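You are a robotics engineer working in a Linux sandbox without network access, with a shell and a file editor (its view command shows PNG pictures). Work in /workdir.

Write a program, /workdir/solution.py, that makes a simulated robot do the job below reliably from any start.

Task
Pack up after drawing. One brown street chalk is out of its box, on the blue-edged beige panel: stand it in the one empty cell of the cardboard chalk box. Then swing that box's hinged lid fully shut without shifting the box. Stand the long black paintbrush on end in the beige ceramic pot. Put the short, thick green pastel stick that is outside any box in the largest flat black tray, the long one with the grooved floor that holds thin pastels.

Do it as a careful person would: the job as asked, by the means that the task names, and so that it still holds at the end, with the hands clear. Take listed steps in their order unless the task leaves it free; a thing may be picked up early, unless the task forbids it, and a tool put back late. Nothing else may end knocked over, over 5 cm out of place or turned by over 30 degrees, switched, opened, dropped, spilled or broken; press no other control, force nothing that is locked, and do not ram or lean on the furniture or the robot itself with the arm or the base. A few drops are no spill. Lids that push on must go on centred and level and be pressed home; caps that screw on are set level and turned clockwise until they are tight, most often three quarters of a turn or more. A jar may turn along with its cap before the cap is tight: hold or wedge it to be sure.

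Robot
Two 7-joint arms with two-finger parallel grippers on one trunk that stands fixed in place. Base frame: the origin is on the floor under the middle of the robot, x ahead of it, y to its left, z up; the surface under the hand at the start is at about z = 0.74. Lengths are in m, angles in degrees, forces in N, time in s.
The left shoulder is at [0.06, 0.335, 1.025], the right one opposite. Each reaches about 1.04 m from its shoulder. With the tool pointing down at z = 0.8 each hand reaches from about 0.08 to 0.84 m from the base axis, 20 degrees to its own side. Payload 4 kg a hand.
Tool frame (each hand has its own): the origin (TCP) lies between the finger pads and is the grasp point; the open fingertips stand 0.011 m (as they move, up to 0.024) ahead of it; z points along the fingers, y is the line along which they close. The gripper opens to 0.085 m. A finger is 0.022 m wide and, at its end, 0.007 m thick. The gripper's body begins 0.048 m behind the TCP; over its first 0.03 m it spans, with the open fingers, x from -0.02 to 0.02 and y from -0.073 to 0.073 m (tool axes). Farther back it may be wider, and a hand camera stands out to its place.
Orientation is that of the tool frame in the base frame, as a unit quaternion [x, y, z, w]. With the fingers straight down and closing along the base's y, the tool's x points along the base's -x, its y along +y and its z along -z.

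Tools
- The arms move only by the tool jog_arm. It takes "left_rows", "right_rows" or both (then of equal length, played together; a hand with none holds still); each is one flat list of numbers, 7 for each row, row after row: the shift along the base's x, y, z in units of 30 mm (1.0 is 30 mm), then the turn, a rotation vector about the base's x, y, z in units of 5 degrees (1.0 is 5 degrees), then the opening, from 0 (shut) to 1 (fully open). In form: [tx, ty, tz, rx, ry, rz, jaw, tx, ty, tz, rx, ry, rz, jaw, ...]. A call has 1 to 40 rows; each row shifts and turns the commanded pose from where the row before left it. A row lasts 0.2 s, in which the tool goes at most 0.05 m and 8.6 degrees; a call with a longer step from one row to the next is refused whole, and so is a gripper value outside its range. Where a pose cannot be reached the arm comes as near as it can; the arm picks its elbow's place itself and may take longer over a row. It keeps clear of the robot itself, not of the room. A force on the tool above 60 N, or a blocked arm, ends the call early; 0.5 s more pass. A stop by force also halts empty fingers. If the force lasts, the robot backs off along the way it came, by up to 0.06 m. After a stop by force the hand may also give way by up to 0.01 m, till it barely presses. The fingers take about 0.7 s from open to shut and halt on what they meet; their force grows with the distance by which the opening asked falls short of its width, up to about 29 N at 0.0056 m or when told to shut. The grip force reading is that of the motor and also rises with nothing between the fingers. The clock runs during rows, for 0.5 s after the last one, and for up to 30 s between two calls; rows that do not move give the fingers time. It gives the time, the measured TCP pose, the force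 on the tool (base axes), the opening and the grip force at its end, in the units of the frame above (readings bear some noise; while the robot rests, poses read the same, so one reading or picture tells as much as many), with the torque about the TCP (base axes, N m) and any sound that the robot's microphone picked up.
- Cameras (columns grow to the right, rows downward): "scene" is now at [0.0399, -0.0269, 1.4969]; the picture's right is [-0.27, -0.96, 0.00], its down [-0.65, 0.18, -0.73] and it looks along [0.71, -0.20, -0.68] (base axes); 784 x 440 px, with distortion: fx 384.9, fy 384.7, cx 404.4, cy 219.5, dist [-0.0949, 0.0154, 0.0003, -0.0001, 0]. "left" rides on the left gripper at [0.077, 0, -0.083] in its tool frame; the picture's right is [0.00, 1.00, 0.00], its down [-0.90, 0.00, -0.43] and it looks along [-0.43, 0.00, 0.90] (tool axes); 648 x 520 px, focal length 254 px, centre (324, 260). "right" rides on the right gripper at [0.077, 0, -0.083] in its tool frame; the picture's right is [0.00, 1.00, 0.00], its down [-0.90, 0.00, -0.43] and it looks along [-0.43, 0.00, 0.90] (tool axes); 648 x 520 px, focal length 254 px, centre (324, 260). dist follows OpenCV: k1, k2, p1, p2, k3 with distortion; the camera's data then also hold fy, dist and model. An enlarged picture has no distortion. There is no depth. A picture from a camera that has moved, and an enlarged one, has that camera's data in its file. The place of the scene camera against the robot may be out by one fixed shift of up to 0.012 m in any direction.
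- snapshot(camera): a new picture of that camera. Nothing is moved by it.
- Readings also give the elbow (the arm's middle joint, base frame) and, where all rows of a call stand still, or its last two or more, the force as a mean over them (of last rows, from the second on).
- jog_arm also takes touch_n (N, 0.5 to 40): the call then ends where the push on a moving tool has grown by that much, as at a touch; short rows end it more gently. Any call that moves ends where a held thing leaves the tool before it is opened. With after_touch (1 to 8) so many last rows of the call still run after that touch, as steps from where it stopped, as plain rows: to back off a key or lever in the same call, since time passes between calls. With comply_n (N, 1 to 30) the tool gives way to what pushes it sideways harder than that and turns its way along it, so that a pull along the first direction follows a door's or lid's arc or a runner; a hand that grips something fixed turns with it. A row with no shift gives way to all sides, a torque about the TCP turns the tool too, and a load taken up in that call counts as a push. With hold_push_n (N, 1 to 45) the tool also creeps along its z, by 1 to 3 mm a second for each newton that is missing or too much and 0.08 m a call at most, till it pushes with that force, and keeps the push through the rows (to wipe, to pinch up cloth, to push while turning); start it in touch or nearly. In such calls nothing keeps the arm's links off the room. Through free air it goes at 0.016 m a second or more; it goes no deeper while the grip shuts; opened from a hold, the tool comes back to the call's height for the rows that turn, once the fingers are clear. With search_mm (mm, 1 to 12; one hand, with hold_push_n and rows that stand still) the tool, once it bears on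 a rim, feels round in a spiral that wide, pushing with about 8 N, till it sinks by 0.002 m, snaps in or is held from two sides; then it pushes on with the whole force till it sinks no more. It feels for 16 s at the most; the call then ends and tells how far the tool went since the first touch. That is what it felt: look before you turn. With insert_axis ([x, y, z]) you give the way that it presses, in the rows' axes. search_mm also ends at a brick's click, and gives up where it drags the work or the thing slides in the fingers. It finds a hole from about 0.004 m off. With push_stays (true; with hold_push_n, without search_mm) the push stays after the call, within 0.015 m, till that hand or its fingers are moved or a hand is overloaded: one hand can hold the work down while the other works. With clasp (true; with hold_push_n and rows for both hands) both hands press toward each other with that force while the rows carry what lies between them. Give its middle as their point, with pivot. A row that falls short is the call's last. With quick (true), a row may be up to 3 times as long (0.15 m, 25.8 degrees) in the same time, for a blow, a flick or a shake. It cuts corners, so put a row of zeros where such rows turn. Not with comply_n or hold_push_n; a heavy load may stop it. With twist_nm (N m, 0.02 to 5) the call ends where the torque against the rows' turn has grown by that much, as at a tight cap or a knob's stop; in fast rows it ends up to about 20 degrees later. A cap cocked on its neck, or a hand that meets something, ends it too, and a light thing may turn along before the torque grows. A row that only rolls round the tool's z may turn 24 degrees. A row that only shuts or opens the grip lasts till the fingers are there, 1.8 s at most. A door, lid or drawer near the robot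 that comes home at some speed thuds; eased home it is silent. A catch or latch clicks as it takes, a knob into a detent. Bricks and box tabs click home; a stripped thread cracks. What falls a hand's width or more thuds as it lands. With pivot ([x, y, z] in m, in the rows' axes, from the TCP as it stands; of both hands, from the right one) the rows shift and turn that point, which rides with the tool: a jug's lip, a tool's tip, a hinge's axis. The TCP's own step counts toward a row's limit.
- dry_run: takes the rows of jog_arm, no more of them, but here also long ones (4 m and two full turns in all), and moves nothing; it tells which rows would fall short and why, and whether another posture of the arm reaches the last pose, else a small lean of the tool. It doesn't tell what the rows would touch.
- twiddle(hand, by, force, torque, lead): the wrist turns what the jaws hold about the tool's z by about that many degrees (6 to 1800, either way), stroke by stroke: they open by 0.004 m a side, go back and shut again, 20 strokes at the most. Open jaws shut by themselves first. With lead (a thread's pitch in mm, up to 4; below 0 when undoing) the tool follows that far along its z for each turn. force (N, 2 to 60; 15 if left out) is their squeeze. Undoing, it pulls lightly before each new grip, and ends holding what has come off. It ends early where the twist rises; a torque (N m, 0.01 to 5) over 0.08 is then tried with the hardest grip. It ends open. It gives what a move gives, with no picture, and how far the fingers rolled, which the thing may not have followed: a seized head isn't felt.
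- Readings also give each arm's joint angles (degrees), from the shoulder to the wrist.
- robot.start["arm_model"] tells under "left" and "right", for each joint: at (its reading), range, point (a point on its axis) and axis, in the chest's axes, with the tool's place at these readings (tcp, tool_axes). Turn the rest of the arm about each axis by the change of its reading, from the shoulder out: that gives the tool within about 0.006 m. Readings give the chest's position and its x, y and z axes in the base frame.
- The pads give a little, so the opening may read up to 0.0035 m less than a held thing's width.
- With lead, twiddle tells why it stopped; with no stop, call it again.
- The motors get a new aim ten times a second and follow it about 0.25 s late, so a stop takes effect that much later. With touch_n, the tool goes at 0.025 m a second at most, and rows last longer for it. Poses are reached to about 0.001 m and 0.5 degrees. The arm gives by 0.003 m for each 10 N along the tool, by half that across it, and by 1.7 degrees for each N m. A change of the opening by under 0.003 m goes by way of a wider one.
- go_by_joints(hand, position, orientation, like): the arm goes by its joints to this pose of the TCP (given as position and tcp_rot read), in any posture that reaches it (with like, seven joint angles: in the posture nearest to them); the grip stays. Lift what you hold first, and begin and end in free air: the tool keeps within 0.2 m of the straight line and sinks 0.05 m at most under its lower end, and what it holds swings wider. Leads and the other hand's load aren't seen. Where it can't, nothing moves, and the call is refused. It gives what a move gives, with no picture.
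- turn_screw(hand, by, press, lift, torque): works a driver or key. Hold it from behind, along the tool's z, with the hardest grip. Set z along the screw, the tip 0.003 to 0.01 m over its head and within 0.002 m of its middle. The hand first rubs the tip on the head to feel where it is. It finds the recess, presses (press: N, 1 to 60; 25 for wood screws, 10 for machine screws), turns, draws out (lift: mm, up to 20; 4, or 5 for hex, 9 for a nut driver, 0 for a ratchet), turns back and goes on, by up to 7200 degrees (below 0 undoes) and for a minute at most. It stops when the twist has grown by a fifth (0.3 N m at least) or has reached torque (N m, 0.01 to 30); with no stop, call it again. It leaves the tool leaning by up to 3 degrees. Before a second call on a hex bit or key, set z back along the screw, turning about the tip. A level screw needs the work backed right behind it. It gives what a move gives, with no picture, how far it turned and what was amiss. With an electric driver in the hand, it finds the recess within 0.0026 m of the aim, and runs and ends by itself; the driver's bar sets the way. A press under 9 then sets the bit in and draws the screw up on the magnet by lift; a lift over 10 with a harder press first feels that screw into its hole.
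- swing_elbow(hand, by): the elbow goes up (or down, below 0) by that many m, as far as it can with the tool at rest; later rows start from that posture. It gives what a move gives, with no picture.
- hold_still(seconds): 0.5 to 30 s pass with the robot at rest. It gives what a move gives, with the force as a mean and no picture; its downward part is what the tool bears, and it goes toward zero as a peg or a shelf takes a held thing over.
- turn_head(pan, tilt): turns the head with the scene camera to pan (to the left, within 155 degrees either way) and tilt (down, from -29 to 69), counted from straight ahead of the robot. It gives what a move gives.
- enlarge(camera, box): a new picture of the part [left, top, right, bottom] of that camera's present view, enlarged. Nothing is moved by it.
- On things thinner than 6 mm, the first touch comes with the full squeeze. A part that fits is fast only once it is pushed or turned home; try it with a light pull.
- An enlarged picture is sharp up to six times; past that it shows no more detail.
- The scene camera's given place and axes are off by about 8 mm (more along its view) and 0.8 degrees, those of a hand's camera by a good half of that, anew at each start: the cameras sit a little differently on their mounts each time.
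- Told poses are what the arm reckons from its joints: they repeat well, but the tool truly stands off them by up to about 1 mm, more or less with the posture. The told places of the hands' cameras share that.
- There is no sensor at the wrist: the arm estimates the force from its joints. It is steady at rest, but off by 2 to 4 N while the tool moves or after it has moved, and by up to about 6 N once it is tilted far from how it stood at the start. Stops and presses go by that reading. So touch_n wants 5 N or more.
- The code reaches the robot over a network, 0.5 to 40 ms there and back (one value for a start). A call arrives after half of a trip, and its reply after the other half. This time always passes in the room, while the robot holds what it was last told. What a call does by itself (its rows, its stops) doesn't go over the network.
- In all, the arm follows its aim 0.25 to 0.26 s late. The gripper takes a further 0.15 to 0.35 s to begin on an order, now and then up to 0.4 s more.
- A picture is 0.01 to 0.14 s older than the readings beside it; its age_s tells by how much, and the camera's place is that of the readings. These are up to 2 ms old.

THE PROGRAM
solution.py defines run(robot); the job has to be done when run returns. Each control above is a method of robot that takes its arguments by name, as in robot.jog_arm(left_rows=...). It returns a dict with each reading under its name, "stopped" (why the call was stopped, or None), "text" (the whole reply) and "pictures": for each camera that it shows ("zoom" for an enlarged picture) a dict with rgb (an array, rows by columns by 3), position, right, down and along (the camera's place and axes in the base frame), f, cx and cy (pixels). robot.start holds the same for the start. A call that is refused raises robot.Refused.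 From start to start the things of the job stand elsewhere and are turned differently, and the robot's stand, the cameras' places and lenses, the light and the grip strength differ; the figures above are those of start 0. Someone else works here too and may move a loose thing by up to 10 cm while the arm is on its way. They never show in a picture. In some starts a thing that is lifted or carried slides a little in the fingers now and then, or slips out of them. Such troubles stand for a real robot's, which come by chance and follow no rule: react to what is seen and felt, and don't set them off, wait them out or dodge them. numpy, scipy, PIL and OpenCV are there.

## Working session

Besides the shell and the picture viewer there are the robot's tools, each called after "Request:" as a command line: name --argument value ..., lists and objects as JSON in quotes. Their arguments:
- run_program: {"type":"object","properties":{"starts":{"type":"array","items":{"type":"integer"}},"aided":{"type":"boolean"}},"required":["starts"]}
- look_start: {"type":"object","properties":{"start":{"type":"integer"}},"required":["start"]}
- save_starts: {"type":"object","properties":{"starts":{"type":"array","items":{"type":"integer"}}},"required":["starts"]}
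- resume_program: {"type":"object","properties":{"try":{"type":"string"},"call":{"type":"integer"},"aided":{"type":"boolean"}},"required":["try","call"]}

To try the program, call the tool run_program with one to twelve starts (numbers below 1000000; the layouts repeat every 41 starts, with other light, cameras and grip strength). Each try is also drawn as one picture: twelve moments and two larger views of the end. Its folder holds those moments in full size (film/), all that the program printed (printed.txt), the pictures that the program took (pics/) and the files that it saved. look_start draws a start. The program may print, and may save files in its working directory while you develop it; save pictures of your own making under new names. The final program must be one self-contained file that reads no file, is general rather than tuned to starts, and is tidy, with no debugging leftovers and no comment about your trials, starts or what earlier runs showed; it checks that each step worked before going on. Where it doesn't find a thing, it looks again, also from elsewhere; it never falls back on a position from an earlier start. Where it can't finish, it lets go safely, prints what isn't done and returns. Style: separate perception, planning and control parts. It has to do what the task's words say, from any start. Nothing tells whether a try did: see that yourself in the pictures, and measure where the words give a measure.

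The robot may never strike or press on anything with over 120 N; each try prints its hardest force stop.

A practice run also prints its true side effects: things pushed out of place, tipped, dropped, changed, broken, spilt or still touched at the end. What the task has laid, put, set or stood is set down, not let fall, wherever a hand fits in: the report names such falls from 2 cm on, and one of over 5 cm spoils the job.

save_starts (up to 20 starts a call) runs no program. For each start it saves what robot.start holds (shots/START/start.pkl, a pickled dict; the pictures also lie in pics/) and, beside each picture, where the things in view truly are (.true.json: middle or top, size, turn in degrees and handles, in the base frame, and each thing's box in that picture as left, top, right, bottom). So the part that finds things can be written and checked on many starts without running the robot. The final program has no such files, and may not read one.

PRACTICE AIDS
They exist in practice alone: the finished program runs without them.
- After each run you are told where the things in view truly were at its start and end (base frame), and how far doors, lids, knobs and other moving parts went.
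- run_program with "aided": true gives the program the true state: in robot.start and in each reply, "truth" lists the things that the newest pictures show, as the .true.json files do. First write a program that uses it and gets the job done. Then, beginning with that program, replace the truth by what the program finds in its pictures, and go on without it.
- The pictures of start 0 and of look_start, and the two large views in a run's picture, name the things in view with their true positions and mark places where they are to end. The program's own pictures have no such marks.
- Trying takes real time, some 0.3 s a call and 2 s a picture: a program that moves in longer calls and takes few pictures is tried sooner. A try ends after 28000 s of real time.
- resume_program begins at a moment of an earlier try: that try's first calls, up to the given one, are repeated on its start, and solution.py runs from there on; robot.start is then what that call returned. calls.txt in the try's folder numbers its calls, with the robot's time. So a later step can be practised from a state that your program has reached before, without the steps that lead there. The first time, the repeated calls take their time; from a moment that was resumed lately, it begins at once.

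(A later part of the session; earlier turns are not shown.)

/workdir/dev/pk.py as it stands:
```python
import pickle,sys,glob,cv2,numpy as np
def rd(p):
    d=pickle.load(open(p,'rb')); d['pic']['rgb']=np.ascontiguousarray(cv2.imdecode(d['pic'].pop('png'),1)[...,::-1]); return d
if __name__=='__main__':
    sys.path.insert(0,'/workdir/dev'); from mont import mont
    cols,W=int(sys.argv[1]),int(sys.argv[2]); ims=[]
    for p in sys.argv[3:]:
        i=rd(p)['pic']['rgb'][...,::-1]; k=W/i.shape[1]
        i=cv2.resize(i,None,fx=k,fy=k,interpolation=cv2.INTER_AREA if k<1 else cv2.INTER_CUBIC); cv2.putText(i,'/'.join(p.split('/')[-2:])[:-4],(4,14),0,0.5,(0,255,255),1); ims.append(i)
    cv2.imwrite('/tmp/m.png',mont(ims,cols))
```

Request:
run_program --starts '[40,201,202,203,204,205,206,207,208,209,210,211]' --aided true

```text
start 40: the program ran to its end; ended at 328 s after 161 calls; force stops 0; side effects: none; picture: runs/039_start40/film.png
truly, at the start (base frame, m): street chalk middle [0.969, 0.212, 0.761], turned -135.0 degrees; empty cell of the chalk box top [0.641, 0.178, 0.743], turned -135.0 degrees; chalk box lid middle [0.7, 0.078, 0.875], turned to 101.0 degrees (shut 0.0, open 112.0); bristle brush middle [0.679, -0.099, 0.746], turned -132.0 degrees; pencil pot middle [0.974, -0.128, 0.788], turned 149.0 degrees; soft half stick middle [0.494, -0.121, 0.747], turned 148.0 degrees; slotted pastel tray top [0.938, -0.541, 0.752], turned -135.0 degrees; electric pencil sharpener middle [0.601, -0.297, 0.801], turned -135.0 degrees; shavings tray middle [0.592, -0.288, 0.765], turned -135.0 degrees; sanding paddle middle [0.659, -0.037, 0.743], turned -132.0 degrees; street chalk middle [0.639, 0.056, 0.778], turned -149.0 degrees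; soft half stick middle [0.686, -0.233, 0.747], turned -135.0 degrees; street chalk middle [0.619, 0.076, 0.778], turned -149.0 degrees; street chalk middle [0.599, 0.096, 0.778], turned -149.0 degrees; street chalk middle [0.579, 0.116, 0.778], turned -149.0 degrees; street chalk middle [0.66, 0.077, 0.778], turned -149.0 degrees
truly, at the end (base frame, m): street chalk middle [0.641, 0.178, 0.778], turned -84.0 degrees; chalk box lid middle [0.649, 0.129, 0.816], turned to -0.0 degrees (shut 0.0, open 112.0); bristle brush middle [1.002, -0.122, 0.854], turned 6.0 degrees; pencil pot middle [0.974, -0.128, 0.788], turned 149.0 degrees; soft half stick middle [0.824, -0.428, 0.759], turned 31.0 degrees; slotted pastel tray top [0.938, -0.541, 0.752], turned -135.0 degrees
truly, parts that move: chalk box lid turns from 0 (shut) to 112 (open) degrees: 101 at the start, -0 to 101 on the way, -0 at the end; fixative spray trigger turns from 0 (shut) to 20 (open) degrees: -0 at the start, -0 to -0 on the way, -0 at the end
robot time 327.1 calls 161 pictures 54

start 201: the program ran to its end; ended at 433 s after 205 calls; force stops 0; side effects: none; picture: runs/039_start201/film.png
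truly, at the start (base frame, m): street chalk middle [0.969, 0.212, 0.761], turned -135.0 degrees; empty cell of the chalk box top [0.641, 0.178, 0.743], turned -135.0 degrees; chalk box lid middle [0.7, 0.078, 0.875], turned to 101.0 degrees (shut 0.0, open 112.0); bristle brush middle [0.679, -0.099, 0.746], turned -132.0 degrees; pencil pot middle [0.998, -0.129, 0.788], turned 56.0 degrees; soft half stick middle [0.455, 0.085, 0.747], turned -76.0 degrees; slotted pastel tray top [0.938, -0.541, 0.752], turned -135.0 degrees; street chalk middle [0.579, 0.116, 0.778], turned -149.0 degrees; street chalk middle [0.6, 0.137, 0.778], turned -149.0 degrees; street chalk middle [0.599, 0.096, 0.778], turned -149.0 degrees; street chalk middle [0.621, 0.157, 0.778], turned -149.0 degrees; street chalk middle [0.62, 0.117, 0.778], turned -149.0 degrees; street chalk middle [0.619, 0.076, 0.778], turned -149.0 degrees; street chalk middle [0.641, 0.137, 0.778], turned -149.0 degrees; street chalk middle [0.64, 0.097, 0.779], turned -149.0 degrees; street chalk middle [0.661, 0.158, 0.778], turned -149.0 degrees
truly, at the end (base frame, m): street chalk middle [0.642, 0.179, 0.778], turned -83.0 degrees; chalk box lid middle [0.649, 0.129, 0.816], turned to -0.0 degrees (shut 0.0, open 112.0); bristle brush middle [1.025, -0.12, 0.853], turned 20.0 degrees; pencil pot middle [0.998, -0.129, 0.788], turned 56.0 degrees; soft half stick middle [0.802, -0.426, 0.759], turned -135.0 degrees; slotted pastel tray top [0.938, -0.541, 0.752], turned -135.0 degrees
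truly, parts that move: chalk box lid turns from 0 (shut) to 112 (open) degrees: 101 at the start, -0 to 101.1 on the way, -0 at the end; fixative spray trigger turns from 0 (shut) to 20 (open) degrees: -0 at the start, -0 to -0 on the way, -0 at the end
stand the brush in the pot: the brush is no longer where it was seen
stand the brush in the pot: go_by_joints was refused: it found no way there; nothing moved
robot time 431.6 calls 205 pictures 70

start 202: the program ran to its end; ended at 621 s after 292 calls; force stops 0; side effects: none; picture: runs/039_start202/film.png
truly, at the start (base frame, m): street chalk middle [0.969, 0.212, 0.761], turned -135.0 degrees; empty cell of the chalk box top [0.641, 0.178, 0.743], turned -135.0 degrees; chalk box lid middle [0.7, 0.078, 0.875], turned to 101.0 degrees (shut 0.0, open 112.0); bristle brush middle [0.679, -0.099, 0.746], turned -132.0 degrees; pencil pot middle [0.989, -0.124, 0.788], turned -130.0 degrees; soft half stick middle [0.508, -0.101, 0.747], turned 28.0 degrees; slotted pastel tray top [0.938, -0.541, 0.752], turned -135.0 degrees; street chalk middle [0.579, 0.116, 0.778], turned -149.0 degrees; street chalk middle [0.6, 0.137, 0.778], turned -149.0 degrees; street chalk middle [0.599, 0.096, 0.778], turned -149.0 degrees; street chalk middle [0.621, 0.157, 0.778], turned -149.0 degrees; street chalk middle [0.62, 0.117, 0.778], turned -149.0 degrees; street chalk middle [0.619, 0.076, 0.778], turned -149.0 degrees; street chalk middle [0.641, 0.137, 0.778], turned -149.0 degrees; electric pencil sharpener middle [0.601, -0.297, 0.801], turned -135.0 degrees; street chalk middle [0.64, 0.097, 0.779], turned -149.0 degrees
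truly, at the end (base frame, m): street chalk middle [0.641, 0.177, 0.778], turned -83.0 degrees; chalk box lid middle [0.649, 0.129, 0.816], turned to -0.0 degrees (shut 0.0, open 112.0); bristle brush middle [0.717, -0.146, 0.745], turned -123.0 degrees; pencil pot middle [0.989, -0.124, 0.788], turned -130.0 degrees; soft half stick middle [0.822, -0.429, 0.759], turned 31.0 degrees; slotted pastel tray top [0.938, -0.541, 0.752], turned -135.0 degrees
truly, parts that move: chalk box lid turns from 0 (shut) to 112 (open) degrees: 101 at the start, -0 to 101.1 on the way, -0 at the end; fixative spray trigger turns from 0 (shut) to 20 (open) degrees: -0 at the start, -0 to -0 on the way, -0 at the end
stand the brush in the pot: the brush is no longer where it was seen
stand the brush in the pot: the brush is no longer where it was seen
stand the brush in the pot: neither hand can take the brush where it lies
stand the brush in the pot: neither hand can take the brush where it lies
stand the brush in the pot: neither hand can take the brush where it lies
Not done: stand the brush in the pot
robot time 620.4 calls 292 pictures 107

start 203: the program ran to its end; ended at 346 s after 168 calls; force stops 0; side effects: none; picture: runs/039_start203/film.png
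truly, at the start (base frame, m): street chalk middle [0.969, 0.212, 0.761], turned -135.0 degrees; empty cell of the chalk box top [0.641, 0.178, 0.743], turned -135.0 degrees; chalk box lid middle [0.7, 0.078, 0.875], turned to 101.0 degrees (shut 0.0, open 112.0); bristle brush middle [0.659, -0.12, 0.746], turned -142.0 degrees; pencil pot middle [0.989, -0.248, 0.788], turned 4.0 degrees; soft half stick middle [0.581, 0.029, 0.747], turned 138.0 degrees; slotted pastel tray top [0.938, -0.541, 0.752], turned -135.0 degrees; street chalk middle [0.579, 0.116, 0.778], turned -149.0 degrees; street chalk middle [0.6, 0.136, 0.778], turned -149.0 degrees; street chalk middle [0.599, 0.096, 0.778], turned -149.0 degrees; street chalk middle [0.621, 0.157, 0.778], turned -149.0 degrees; street chalk middle [0.62, 0.116, 0.778], turned -149.0 degrees; street chalk middle [0.619, 0.076, 0.778], turned -149.0 degrees; street chalk middle [0.641, 0.137, 0.778], turned -149.0 degrees; street chalk middle [0.64, 0.097, 0.779], turned -149.0 degrees; street chalk middle [0.639, 0.056, 0.778], turned -149.0 degrees
truly, at the end (base frame, m): street chalk middle [0.64, 0.178, 0.778], turned -83.0 degrees; chalk box lid middle [0.649, 0.129, 0.816], turned to -0.0 degrees (shut 0.0, open 112.0); bristle brush middle [1.018, -0.246, 0.854], turned 6.0 degrees; pencil pot middle [0.989, -0.248, 0.788], turned 4.0 degrees; soft half stick middle [0.824, -0.429, 0.759], turned 106.0 degrees; slotted pastel tray top [0.938, -0.541, 0.752], turned -136.0 degrees
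truly, parts that move: chalk box lid turns from 0 (shut) to 112 (open) degrees: 101 at the start, -0 to 101.1 on the way, -0 at the end; fixative spray trigger turns from 0 (shut) to 20 (open) degrees: -0 at the start, -0 to -0 on the way, -0 at the end
robot time 345.4 calls 168 pictures 56

start 204: the program ran to its end; ended at 335 s after 165 calls; force stops 0; side effects: none; picture: runs/039_start204/film.png
truly, at the start (base frame, m): street chalk middle [0.969, 0.212, 0.761], turned -135.0 degrees; empty cell of the chalk box top [0.641, 0.178, 0.743], turned -135.0 degrees; chalk box lid middle [0.7, 0.078, 0.875], turned to 101.0 degrees (shut 0.0, open 112.0); bristle brush middle [0.679, -0.099, 0.746], turned -132.0 degrees; pencil pot middle [0.974, -0.128, 0.788], turned 149.0 degrees; soft half stick middle [0.494, -0.121, 0.747], turned 148.0 degrees; slotted pastel tray top [0.938, -0.541, 0.752], turned -135.0 degrees; street chalk middle [0.579, 0.116, 0.778], turned -149.0 degrees; street chalk middle [0.6, 0.137, 0.778], turned -149.0 degrees; street chalk middle [0.599, 0.096, 0.778], turned -149.0 degrees; street chalk middle [0.621, 0.157, 0.778], turned -149.0 degrees; street chalk middle [0.62, 0.117, 0.778], turned -149.0 degrees; street chalk middle [0.619, 0.076, 0.778], turned -149.0 degrees; street chalk middle [0.641, 0.137, 0.778], turned -149.0 degrees; street chalk middle [0.64, 0.097, 0.779], turned -149.0 degrees; electric pencil sharpener middle [0.601, -0.297, 0.801], turned -135.0 degrees
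truly, at the end (base frame, m): street chalk middle [0.641, 0.178, 0.778], turned -83.0 degrees; chalk box lid middle [0.649, 0.129, 0.816], turned to -0.0 degrees (shut 0.0, open 112.0); bristle brush middle [1.001, -0.121, 0.854], turned 21.0 degrees; pencil pot middle [0.974, -0.128, 0.788], turned 149.0 degrees; soft half stick middle [0.825, -0.428, 0.759], turned 30.0 degrees; slotted pastel tray top [0.938, -0.541, 0.752], turned -135.0 degrees
truly, parts that move: chalk box lid turns from 0 (shut) to 112 (open) degrees: 101 at the start, -0 to 101.1 on the way, -0 at the end; fixative spray trigger turns from 0 (shut) to 20 (open) degrees: -0 at the start, -0 to -0 on the way, -0 at the end
robot time 333.9 calls 165 pictures 56

start 205: the program ran to its end; ended at 393 s after 189 calls; force stops 0; side effects: none; picture: runs/039_start205/film.png
truly, at the start (base frame, m): street chalk middle [0.969, 0.212, 0.761], turned -135.0 degrees; empty cell of the chalk box top [0.641, 0.178, 0.743], turned -135.0 degrees; chalk box lid middle [0.7, 0.078, 0.875], turned to 101.0 degrees (shut 0.0, open 112.0); bristle brush middle [0.677, -0.121, 0.746], turned -127.0 degrees; pencil pot middle [0.945, -0.206, 0.788], turned 56.0 degrees; soft half stick middle [0.479, -0.095, 0.747], turned -171.0 degrees; slotted pastel tray top [0.938, -0.541, 0.752], turned -135.0 degrees; street chalk middle [0.579, 0.116, 0.778], turned -149.0 degrees; street chalk middle [0.6, 0.136, 0.778], turned -149.0 degrees; street chalk middle [0.599, 0.096, 0.778], turned -149.0 degrees; street chalk middle [0.621, 0.157, 0.778], turned -149.0 degrees; street chalk middle [0.62, 0.116, 0.778], turned -149.0 degrees; street chalk middle [0.619, 0.076,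 0.778], turned -149.0 degrees; street chalk middle [0.641, 0.137, 0.778], turned -149.0 degrees; street chalk middle [0.64, 0.097, 0.779], turned -149.0 degrees; street chalk middle [0.661, 0.158, 0.778], turned -149.0 degrees
truly, at the end (base frame, m): street chalk middle [0.64, 0.178, 0.778], turned -85.0 degrees; chalk box lid middle [0.649, 0.129, 0.816], turned to -0.0 degrees (shut 0.0, open 112.0); bristle brush middle [0.973, -0.202, 0.854], turned 8.0 degrees; pencil pot middle [0.945, -0.206, 0.788], turned 56.0 degrees; soft half stick middle [0.823, -0.428, 0.759], turned -180.0 degrees; slotted pastel tray top [0.938, -0.541, 0.752], turned -136.0 degrees
truly, parts that move: chalk box lid turns from 0 (shut) to 112 (open) degrees: 101 at the start, -0 to 101.1 on the way, -0 at the end; fixative spray trigger turns from 0 (shut) to 20 (open) degrees: -0 at the start, -0 to -0 on the way, -0 at the end
robot time 391.8 calls 189 pictures 60

start 206: the program ran to its end; ended at 443 s after 209 calls; force stops 0; side effects: none; picture: runs/039_start206/film.png
truly, at the start (base frame, m): street chalk middle [0.969, 0.212, 0.761], turned -135.0 degrees; empty cell of the chalk box top [0.641, 0.178, 0.743], turned -135.0 degrees; chalk box lid middle [0.7, 0.078, 0.875], turned to 101.0 degrees (shut 0.0, open 112.0); bristle brush middle [0.679, -0.099, 0.746], turned -132.0 degrees; pencil pot middle [0.986, -0.129, 0.788], turned -78.0 degrees; soft half stick middle [0.559, 0.181, 0.747], turned 80.0 degrees; slotted pastel tray top [0.938, -0.541, 0.752], turned -135.0 degrees; street chalk middle [0.579, 0.116, 0.778], turned -149.0 degrees; street chalk middle [0.6, 0.137, 0.778], turned -149.0 degrees; street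 chalk middle [0.599, 0.096, 0.778], turned -149.0 degrees; street chalk middle [0.621, 0.157, 0.778], turned -149.0 degrees; street chalk middle [0.62, 0.117, 0.778], turned -149.0 degrees; electric pencil sharpener middle [0.601, -0.297, 0.801], turned -135.0 degrees; street chalk middle [0.619, 0.076, 0.778], turned -149.0 degrees; street chalk middle [0.641, 0.137, 0.778], turned -149.0 degrees; street chalk middle [0.64, 0.097, 0.779], turned -149.0 degrees
truly, at the end (base frame, m): street chalk middle [0.641, 0.177, 0.778], turned -87.0 degrees; chalk box lid middle [0.649, 0.129, 0.816], turned to -0.0 degrees (shut 0.0, open 112.0); bristle brush middle [1.013, -0.123, 0.854], turned 12.0 degrees; pencil pot middle [0.986, -0.129, 0.788], turned -78.0 degrees; soft half stick middle [0.82, -0.429, 0.759], turned 75.0 degrees; slotted pastel tray top [0.938, -0.541, 0.752], turned -135.0 degrees
truly, parts that move: chalk box lid turns from 0 (shut) to 112 (open) degrees: 101 at the start, -0 to 101 on the way, -0 at the end; fixative spray trigger turns from 0 (shut) to 20 (open) degrees: -0 at the start, -0 to -0 on the way, -0 at the end
stand the brush in the pot: the brush is no longer where it was seen
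robot time 441.5 calls 209 pictures 71

start 207: the program ran to its end; ended at 370 s after 186 calls; force stops 0; side effects: none; picture: runs/039_start207/film.png
truly, at the start (base frame, m): street chalk middle [0.969, 0.212, 0.761], turned -135.0 degrees; empty cell of the chalk box top [0.641, 0.178, 0.743], turned -135.0 degrees; chalk box lid middle [0.7, 0.078, 0.875], turned to 101.0 degrees (shut 0.0, open 112.0); bristle brush middle [0.718, -0.09, 0.746], turned -133.0 degrees; pencil pot middle [0.966, -0.211, 0.788], turned 9.0 degrees; soft half stick middle [0.482, -0.132, 0.747], turned -78.0 degrees; slotted pastel tray top [0.938, -0.541, 0.752], turned -135.0 degrees; electric pencil sharpener middle [0.601, -0.297, 0.801], turned -135.0 degrees; shavings tray middle [0.592, -0.288, 0.765], turned -135.0 degrees; street chalk middle [0.579, 0.116, 0.778], turned -149.0 degrees; soft half stick middle [0.686, -0.233, 0.747], turned -135.0 degrees
truly, at the end (base frame, m): street chalk middle [0.642, 0.179, 0.778], turned -91.0 degrees; chalk box lid middle [0.649, 0.129, 0.816], turned to -0.0 degrees (shut 0.0, open 112.0); bristle brush middle [0.995, -0.207, 0.854], turned 6.0 degrees; pencil pot middle [0.966, -0.211, 0.788], turned 9.0 degrees; soft half stick middle [0.822, -0.428, 0.759], turned -150.0 degrees; slotted pastel tray top [0.938, -0.541, 0.752], turned -135.0 degrees
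truly, parts that move: chalk box lid turns from 0 (shut) to 112 (open) degrees: 101 at the start, -0 to 101.1 on the way, -0 at the end; fixative spray trigger turns from 0 (shut) to 20 (open) degrees: -0 at the start, -0 to -0 on the way, -0 at the end
robot time 369.1 calls 186 pictures 59

start 208: the program ran to its end; ended at 336 s after 170 calls; force stops 0; side effects: none; picture: runs/039_start208/film.png
truly, at the start (base frame, m): street chalk middle [1.004, 0.177, 0.761], turned -135.0 degrees; empty cell of the chalk box top [0.677, 0.143, 0.743], turned -135.0 degrees; chalk box lid middle [0.735, 0.043, 0.875], turned to 101.0 degrees (shut 0.0, open 112.0); bristle brush middle [0.714, -0.134, 0.746], turned -132.0 degrees; pencil pot middle [0.974, -0.132, 0.788], turned -135.0 degrees; soft half stick middle [0.499, -0.122, 0.747], turned 136.0 degrees; electric pencil sharpener middle [0.636, -0.332, 0.801], turned -135.0 degrees; shavings tray middle [0.627, -0.323, 0.765], turned -135.0 degrees
truly, at the end (base frame, m): street chalk middle [0.676, 0.143, 0.778], turned -95.0 degrees; empty cell of the chalk box top [0.677, 0.143, 0.743], turned -135.0 degrees; chalk box lid middle [0.684, 0.094, 0.816], turned to -0.0 degrees (shut 0.0, open 112.0); bristle brush middle [1.002, -0.125, 0.854], turned 12.0 degrees; pencil pot middle [0.974, -0.132, 0.788], turned -135.0 degrees; soft half stick middle [0.858, -0.463, 0.759], turned 0.0 degrees; slotted pastel tray top [0.974, -0.576, 0.752], turned -135.0 degrees
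truly, parts that move: chalk box lid turns from 0 (shut) to 112 (open) degrees: 101 at the start, -0 to 101.1 on the way, -0 at the end; fixative spray trigger turns from 0 (shut) to 20 (open) degrees: -0 at the start, -0 to -0 on the way, -0 at the end
robot time 334.8 calls 170 pictures 57

start 209: the program ran to its end; ended at 317 s after 156 calls; force stops 0; side effects: none; picture: runs/039_start209/film.png
truly, at the start (base frame, m): street chalk middle [0.969, 0.212, 0.761], turned -135.0 degrees; empty cell of the chalk box top [0.641, 0.178, 0.743], turned -135.0 degrees; chalk box lid middle [0.7, 0.078, 0.875], turned to 101.0 degrees (shut 0.0, open 112.0); bristle brush middle [0.518, -0.082, 0.746], turned 44.0 degrees; pencil pot middle [0.916, -0.235, 0.788], turned 133.0 degrees; soft half stick middle [0.505, 0.024, 0.747], turned -168.0 degrees; slotted pastel tray top [0.938, -0.541, 0.752], turned -135.0 degrees; street chalk middle [0.579, 0.116, 0.778], turned -149.0 degrees; street chalk middle [0.6, 0.137, 0.778], turned -149.0 degrees; street chalk middle [0.599, 0.096, 0.778], turned -149.0 degrees; street chalk middle [0.621, 0.157, 0.778], turned -149.0 degrees; street chalk middle [0.62, 0.117, 0.778], turned -149.0 degrees; electric pencil sharpener middle [0.601, -0.297, 0.801], turned -135.0 degrees; street chalk middle [0.619, 0.076, 0.778], turned -149.0 degrees; street chalk middle [0.641, 0.137, 0.778], turned -149.0 degrees; street chalk middle [0.64, 0.097, 0.779], turned -149.0 degrees
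truly, at the end (base frame, m): street chalk middle [0.641, 0.179, 0.778], turned -72.0 degrees; chalk box lid middle [0.649, 0.129, 0.816], turned to -0.0 degrees (shut 0.0, open 112.0); bristle brush middle [0.946, -0.233, 0.853], turned -4.0 degrees; pencil pot middle [0.916, -0.235, 0.788], turned 133.0 degrees; soft half stick middle [0.821, -0.426, 0.759], turned -165.0 degrees; slotted pastel tray top [0.938, -0.541, 0.752], turned -135.0 degrees
truly, parts that move: chalk box lid turns from 0 (shut) to 112 (open) degrees: 101 at the start, -0 to 101.1 on the way, -0 at the end; fixative spray trigger turns from 0 (shut) to 20 (open) degrees: -0 at the start, -0 to -0 on the way, -0 at the end
robot time 316.3 calls 156 pictures 53

start 210: the program ran to its end; ended at 332 s after 160 calls; force stops 0; side effects: none; picture: runs/039_start210/film.png
truly, at the start (base frame, m): street chalk middle [0.969, 0.212, 0.761], turned -135.0 degrees; empty cell of the chalk box top [0.641, 0.178, 0.743], turned -135.0 degrees; chalk box lid middle [0.7, 0.078, 0.875], turned to 101.0 degrees (shut 0.0, open 112.0); bristle brush middle [0.679, -0.099, 0.746], turned -132.0 degrees; pencil pot middle [1.012, -0.26, 0.788], turned 170.0 degrees; soft half stick middle [0.552, -0.018, 0.747], turned -102.0 degrees; slotted pastel tray top [0.938, -0.541, 0.752], turned -135.0 degrees; street chalk middle [0.579, 0.116, 0.778], turned -149.0 degrees; street chalk middle [0.6, 0.136, 0.778], turned -149.0 degrees; street chalk middle [0.599, 0.096, 0.778], turned -149.0 degrees; street chalk middle [0.621, 0.157, 0.778], turned -149.0 degrees; street chalk middle [0.62, 0.116, 0.778], turned -149.0 degrees; street chalk middle [0.641, 0.137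, 0.778], turned -149.0 degrees; street chalk middle [0.619, 0.076, 0.778], turned -149.0 degrees; street chalk middle [0.64, 0.097, 0.779], turned -149.0 degrees; street chalk middle [0.662, 0.199, 0.778], turned -149.0 degrees
truly, at the end (base frame, m): street chalk middle [0.641, 0.179, 0.778], turned -83.0 degrees; chalk box lid middle [0.649, 0.129, 0.816], turned to -0.0 degrees (shut 0.0, open 112.0); bristle brush middle [1.04, -0.257, 0.854], turned 5.0 degrees; pencil pot middle [1.012, -0.26, 0.788], turned 170.0 degrees; soft half stick middle [0.824, -0.431, 0.759], turned -135.0 degrees; slotted pastel tray top [0.938, -0.541, 0.752], turned -135.0 degrees
truly, parts that move: chalk box lid turns from 0 (shut) to 112 (open) degrees: 101 at the start, -0 to 101.1 on the way, -0 at the end; fixative spray trigger turns from 0 (shut) to 20 (open) degrees: -0 at the start, -0 to -0 on the way, -0 at the end
robot time 331.2 calls 160 pictures 55

start 211: the program ran to its end; ended at 323 s after 156 calls; force stops 0; side effects: none; picture: runs/039_start211/film.png
truly, at the start (base frame, m): street chalk middle [0.969, 0.212, 0.761], turned -135.0 degrees; empty cell of the chalk box top [0.641, 0.178, 0.743], turned -135.0 degrees; chalk box lid middle [0.7, 0.078, 0.875], turned to 101.0 degrees (shut 0.0, open 112.0); bristle brush middle [0.679, -0.099, 0.746], turned -132.0 degrees; pencil pot middle [1.009, -0.241, 0.788], turned 158.0 degrees; soft half stick middle [0.549, -0.146, 0.747], turned -150.0 degrees; slotted pastel tray top [0.938, -0.541, 0.752], turned -135.0 degrees; electric pencil sharpener middle [0.601, -0.297, 0.801], turned -135.0 degrees; street chalk middle [0.579, 0.116, 0.778], turned -149.0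 degrees; street chalk middle [0.6, 0.137, 0.778], turned -149.0 degrees; shavings tray middle [0.592, -0.288, 0.765], turned -135.0 degrees; street chalk middle [0.599, 0.096, 0.778], turned -149.0 degrees; street chalk middle [0.621, 0.157, 0.778], turned -149.0 degrees; street chalk middle [0.62, 0.117, 0.778], turned -149.0 degrees; street chalk middle [0.641, 0.137, 0.778], turned -149.0 degrees; street chalk middle [0.619, 0.076, 0.778], turned -149.0 degrees
truly, at the end (base frame, m): street chalk middle [0.641, 0.178, 0.778], turned -72.0 degrees; chalk box lid middle [0.649, 0.129, 0.816], turned to -0.0 degrees (shut 0.0, open 112.0); bristle brush middle [1.038, -0.238, 0.854], turned 5.0 degrees; pencil pot middle [1.009, -0.241, 0.788], turned 158.0 degrees; soft half stick middle [0.824, -0.431, 0.759], turned -150.0 degrees; slotted pastel tray top [0.938, -0.541, 0.752], turned -135.0 degrees
truly, parts that move: chalk box lid turns from 0 (shut) to 112 (open) degrees: 101 at the start, -0 to 101 on the way, -0 at the end; fixative spray trigger turns from 0 (shut) to 20 (open) degrees: -0 at the start, -0 to -0 on the way, -0 at the end
robot time 321.6 calls 156 pictures 55
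```

```bash
cd /workdir/runs; sed -n '/lid_is_shut -> True/,$p' 039_start202/log.txt | grep -v "measure_lying -> None\|TRUE \(hard\|square\|blunt\|pencil t\|fixa\|sand\|large\|eras\|shav\|elec\|chalk\)\|pot_near\|seek_pot\|survey\|black_in\|brush_is_in" | sed 's/  */ /g; s/ j\[.*//' | cut -c1-150 | head -110
```

```text
[191 c88 p27] lid_is_shut -> True 
[191 c93 p32] measure_lying -> Rod([ 0.6815 -0.0984 0.746 ] h-130.0 t0.0) 
[191 c93 p32] seek_rod -> Rod([ 0.6815 -0.0984 0.746 ] h-130.0 t0.0) cpu7
[206 c97 p32] TRUE water bowl [0.799, -0.155, 0.771] -135.0 0 
[206 c97 p33] fit_camera_to_fingers -> (V, 0.887) 
[206 c97 p33] calibrate -> True 
[216 c103 p35] measure_pot -> None 
[216 c103 p35] plan_transfer -> Grasp(180,76,False,0.017)
[231 c109 p36] measure_lying -> Rod([ 0.6782 -0.0995 0.746 ] h-131.9 t0.0) 
[231 c109 p36] look_at_rod -> Rod([ 0.6782 -0.0995 0.746 ] h-131.9 t0.0) 
[234 c112 p36] TRUE bristle brush [0.717, -0.146, 0.745] -123.0 90 
[234 c112 p37] look_at_rod FAILED the brush is no longer where it was seen
[234 c112 p37] stand_brush FAILED the brush is no longer where it was seen
[253 c121 p44] measure_lying -> Rod([ 0.7133 -0.1451 0.746 ] h-118.1 t0.0) 
[253 c121 p44] seek_rod -> Rod([ 0.7133 -0.1451 0.746 ] h-118.1 t0.0) cpu7
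[270 c127 p46] measure_pot -> None 
[270 c127 p46] plan_transfer -> None 
[270 c127 p46] plan_transfer -> Grasp(0,80,False,0.075)
[282 c133 p47] measure_lying -> Rod([ 0.7145 -0.1473 0.746 ] h-120.0 t0.0) 
[282 c133 p47] look_at_rod -> Rod([ 0.7133 -0.1451 0.746 ] h-118.1 t0.0) cpu5
[289 c136 p48] measure_lying -> Rod([ 0.7123 -0.1496 0.746 ] h-119.4 t0.0) 
[289 c136 p48] look_at_rod -> Rod([ 0.7133 -0.1451 0.746 ] h-118.1 t0.0) cpu4
[295 c137 p48] STOP stopped in row 7 (right hand): the force on the tool changed by as much as was asked; the commanded pose now l
[295 c137 p48] guarded True miss [ 0.9 0.7 12.7] at [ 0.6806 -0.2074 0.7783] w 0.0245
[295 c137 p48] straddle -> False 
[298 c141 p49] measure_lying -> Rod([ 0.7134 -0.1496 0.746 ] h-120.0 t0.0) 
[298 c141 p49] look_at_rod -> Rod([ 0.7133 -0.1451 0.746 ] h-118.1 t0.0) cpu5
[305 c142 p49] STOP stopped in row 7 (right hand): the force on the tool changed by as much as was asked; the commanded pose now l
[305 c142 p49] guarded True miss [ 0.4 0.7 12.9] at [ 0.6801 -0.2074 0.7785] w 0.0245
[305 c142 p49] straddle -> False 
[308 c146 p50] measure_lying -> Rod([ 0.7134 -0.1496 0.746 ] h-120.0 t0.0) 
[308 c146 p50] look_at_rod -> Rod([ 0.7133 -0.1451 0.746 ] h-118.1 t0.0) cpu4
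[308 c146 p50] plan_transfer -> None 
[308 c146 p50] plan_transfer -> None 
[308 c146 p50] plan_transfer -> None 
[308 c146 p50] plan_nudge -> None 
[308 c146 p50] plan_nudge -> None 
[308 c146 p50] plan_transfer -> Grasp(0,90,False,0.060)
[325 c151 p51] measure_lying -> Rod([ 0.7145 -0.1496 0.746 ] h-120.6 t0.0) 
[325 c151 p51] look_at_rod -> Rod([ 0.7145 -0.1496 0.746 ] h-120.6 t0.0) 
[325 c151 p51] plan_transfer -> None 
[325 c151 p51] plan_transfer -> None 
[325 c151 p51] plan_transfer -> None 
[325 c151 p51] plan_nudge -> None 
[325 c151 p51] plan_nudge -> None 
[325 c151 p51] plan_transfer -> Grasp(0,70,False,0.090)
[342 c156 p52] measure_lying -> Rod([ 0.7123 -0.1461 0.746 ] h-118.7 t0.0) 
[342 c156 p52] look_at_rod -> Rod([ 0.7145 -0.1496 0.746 ] h-120.6 t0.0) cpu3
[347 c159 p53] measure_lying -> Rod([ 0.7146 -0.1495 0.746 ] h-120.6 t0.0) 
[347 c159 p53] look_at_rod -> Rod([ 0.7145 -0.1496 0.746 ] h-120.6 t0.0) cpu4
[353 c160 p53] STOP stopped in row 8 (right hand): the force on the tool changed by as much as was asked; the commanded pose now l
[353 c160 p53] guarded True miss [ 0.2 0.1 13.7] at [ 0.6714 -0.2228 0.78 ] w 0.0245
[353 c160 p53] straddle -> False 
[356 c164 p54] measure_lying -> Rod([ 0.7146 -0.1495 0.746 ] h-120.6 t0.0) 
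[356 c164 p54] look_at_rod -> Rod([ 0.7145 -0.1496 0.746 ] h-120.6 t0.0) cpu4
[361 c165 p54] STOP stopped in row 7 (right hand): the force on the tool changed by as much as was asked; the commanded pose now l
[361 c165 p54] guarded True miss [-0.1 -0.5 13.9] at [ 0.6711 -0.2234 0.7802] w 0.0245
[361 c165 p54] straddle -> False 
[364 c169 p55] measure_lying -> Rod([ 0.7146 -0.1495 0.746 ] h-120.6 t0.0) 
[364 c169 p55] look_at_rod -> Rod([ 0.7145 -0.1496 0.746 ] h-120.6 t0.0) cpu3
[364 c169 p55] plan_transfer -> None 
[364 c169 p55] plan_transfer -> None 
[364 c169 p55] plan_transfer -> None 
[364 c169 p55] plan_nudge -> None 
[364 c169 p55] plan_nudge -> None 
[364 c169 p55] plan_transfer -> None 
[364 c169 p55] plan_transfer -> None 
[364 c169 p55] plan_nudge -> Grasp(-30,60,True,0.066)
[389 c175 p56] measure_lying -> Rod([ 0.7101 -0.1529 0.746 ] h-120.0 t0.0) 
[389 c175 p56] look_at_rod -> Rod([ 0.7145 -0.1496 0.746 ] h-120.6 t0.0) cpu5
[395 c178 p57] measure_lying -> Rod([ 0.7135 -0.1473 0.746 ] h-120.0 t0.0) 
[395 c178 p57] look_at_rod -> Rod([ 0.7145 -0.1496 0.746 ] h-120.6 t0.0) 
[400 c179 p57] STOP stopped in row 7 (right hand): the force on the tool changed by as much as was asked; the commanded pose now l
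[400 c179 p57] guarded True miss [ 1.9 1.9 12.7] at [ 0.6985 -0.2094 0.78 ] w 0.0
[400 c179 p57] straddle -> False 
[402 c183 p58] measure_lying -> Rod([ 0.7135 -0.1473 0.746 ] h-120.0 t0.0) 
[402 c183 p58] look_at_rod -> Rod([ 0.7145 -0.1496 0.746 ] h-120.6 t0.0) 
[407 c184 p58] STOP stopped in row 7 (right hand): the force on the tool changed by as much as was asked; the commanded pose now l
[407 c184 p58] guarded True miss [-0.2 0.1 12.2] at [ 0.6964 -0.2112 0.7795] w 0.0
[407 c184 p58] straddle -> False 
[410 c188 p59] measure_lying -> Rod([ 0.7146 -0.1473 0.746 ] h-120.6 t0.0) 
[410 c188 p59] look_at_rod -> Rod([ 0.7145 -0.1496 0.746 ] h-120.6 t0.0) 
[410 c188 p59] plan_transfer -> None 
[410 c188 p59] plan_transfer -> None 
[410 c188 p59] plan_transfer -> None 
[410 c188 p59] plan_nudge -> None 
[410 c188 p59] plan_nudge -> None 
[410 c188 p59] plan_transfer -> None 
[410 c188 p59] plan_transfer -> None 
[410 c188 p59] plan_nudge -> Grasp(-90,70,True,0.077)
[429 c193 p60] look_at_rod FAILED the brush is no longer where it was seen
[429 c193 p60] stand_brush FAILED the brush is no longer where it was seen
[442 c203 p67] measure_lying -> Rod([ 0.7133 -0.1451 0.746 ] h-118.1 t0.0) 
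[442 c203 p67] seek_rod -> Rod([ 0.7133 -0.1451 0.746 ] h-118.1 t0.0) cpu7
[460 c209 p69] measure_pot -> None 
[460 c209 p69] plan_transfer -> None 
[460 c209 p69] plan_transfer -> None 
[460 c209 p69] plan_transfer -> None 
[460 c209 p69] plan_nudge -> None 
[460 c209 p69] plan_nudge -> None 
[460 c209 p69] plan_transfer -> None 
[460 c209 p69] plan_transfer -> None 
[460 c209 p69] plan_nudge -> None 
[460 c209 p69] plan_nudge -> None 
[460 c209 p69] stand_brush FAILED neither hand can take the brush where it lies
[472 c218 p76] measure_lying -> Rod([ 0.7153 -0.1471 0.746 ] h-118.1 t0.0) 
[472 c218 p76] seek_rod -> Rod([ 0.7153 -0.1471 0.746 ] h-118.1 t0.0) cpu6
[486 c223 p78] measure_pot -> None 
[486 c223 p78] plan_transfer -> None 
[486 c223 p78] plan_transfer -> None 
```

```bash
cd /workdir/runs; ls 039_start202/*.pkl | sed -n '44,62p' | tr '\n' ' '; python3 ../dev/pk.py 3 560 039_start202/43_* 039_start202/46_* 039_start202/47_* 039_start202/50_* 039_start202/56_* 039_start202/59_*; grep -E "TRUE bristle|FAILED" 039_start201/log.txt 039_start206/log.txt | sed 's/  */ /g' | cut -c1-170
```

```text
039_start202/36_look_at_rod_right.pkl 039_start202/37_survey_scene.pkl 039_start202/38_brush_is_in_pot_sceneZ.pkl 039_start202/39_seek_pot_scene.pkl 039_start202/40_pot_near_sceneZ.pkl 039_start202/41_seek_rod_scene.pkl 039_start202/42_seek_rod_sceneZ.pkl 039_start202/43_seek_rod_sceneZ.pkl 039_start202/44_pot_near_rightZ.pkl 039_start202/45_pot_near_sceneZ.pkl 039_start202/46_look_at_rod_right.pkl 039_start202/47_look_at_rod_right.pkl 039_start202/48_look_at_rod_right.pkl 039_start202/49_look_at_rod_right.pkl 039_start202/50_look_at_rod_right.pkl 039_start202/51_look_at_rod_right.pkl 039_start202/52_look_at_rod_right.pkl 039_start202/53_look_at_rod_right.pkl 039_start202/54_look_at_rod_right.pkl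 039_start201/log.txt:[0 c0 p0] TRUE bristle brush [0.679, -0.099, 0.746] -132.0 0 
039_start201/log.txt:[245 c112 p37] TRUE bristle brush [0.62, -0.136, 0.746] -134.0 0 tool[55. 19.4 43.4] dip76.4 w0.0384
039_start201/log.txt:[245 c112 p38] look_at_rod FAILED the brush is no longer where it was seen
039_start201/log.txt:[245 c112 p38] stand_brush FAILED the brush is no longer where it was seen
039_start201/log.txt:[320 c148 p50] TRUE bristle brush [0.522, -0.057, 0.746] -89.0 0 tool[-9.1 -2. 58.8] dip80.1 w0.0236
039_start201/log.txt:[369 c166 p54] TRUE bristle brush [1.005, -0.125, 0.964] 23.0 85 tool[-21.1 -0.4 30.1] dip24.9 w0.0124
039_start201/log.txt:[383 c175 p56] TRUE bristle brush [1.025, -0.12, 0.853] 20.0 80 
039_start206/log.txt:[0 c0 p0] TRUE bristle brush [0.679, -0.099, 0.746] -132.0 0 
039_start206/log.txt:[255 c116 p37] TRUE bristle brush [0.641, -0.155, 0.746] -131.0 0 tool[55.3 -9.1 42.9] dip76.3 w0.0376
039_start206/log.txt:[255 c116 p38] look_at_rod FAILED the brush is no longer where it was seen
039_start206/log.txt:[255 c116 p38] stand_brush FAILED the brush is no longer where it was seen
039_start206/log.txt:[330 c152 p50] TRUE bristle brush [0.552, -0.122, 0.746] 144.0 0 tool[ 9.2 0.3 59. ] dip79.9 w0.0238
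039_start206/log.txt:[377 c169 p54] TRUE bristle brush [0.995, -0.127, 0.965] 17.0 85 tool[-20.9 -0.6 29.5] dip24.9 w0.0125
039_start206/log.txt:[397 c178 p56] TRUE bristle brush [1.013, -0.123, 0.854] 12.0 83 
```

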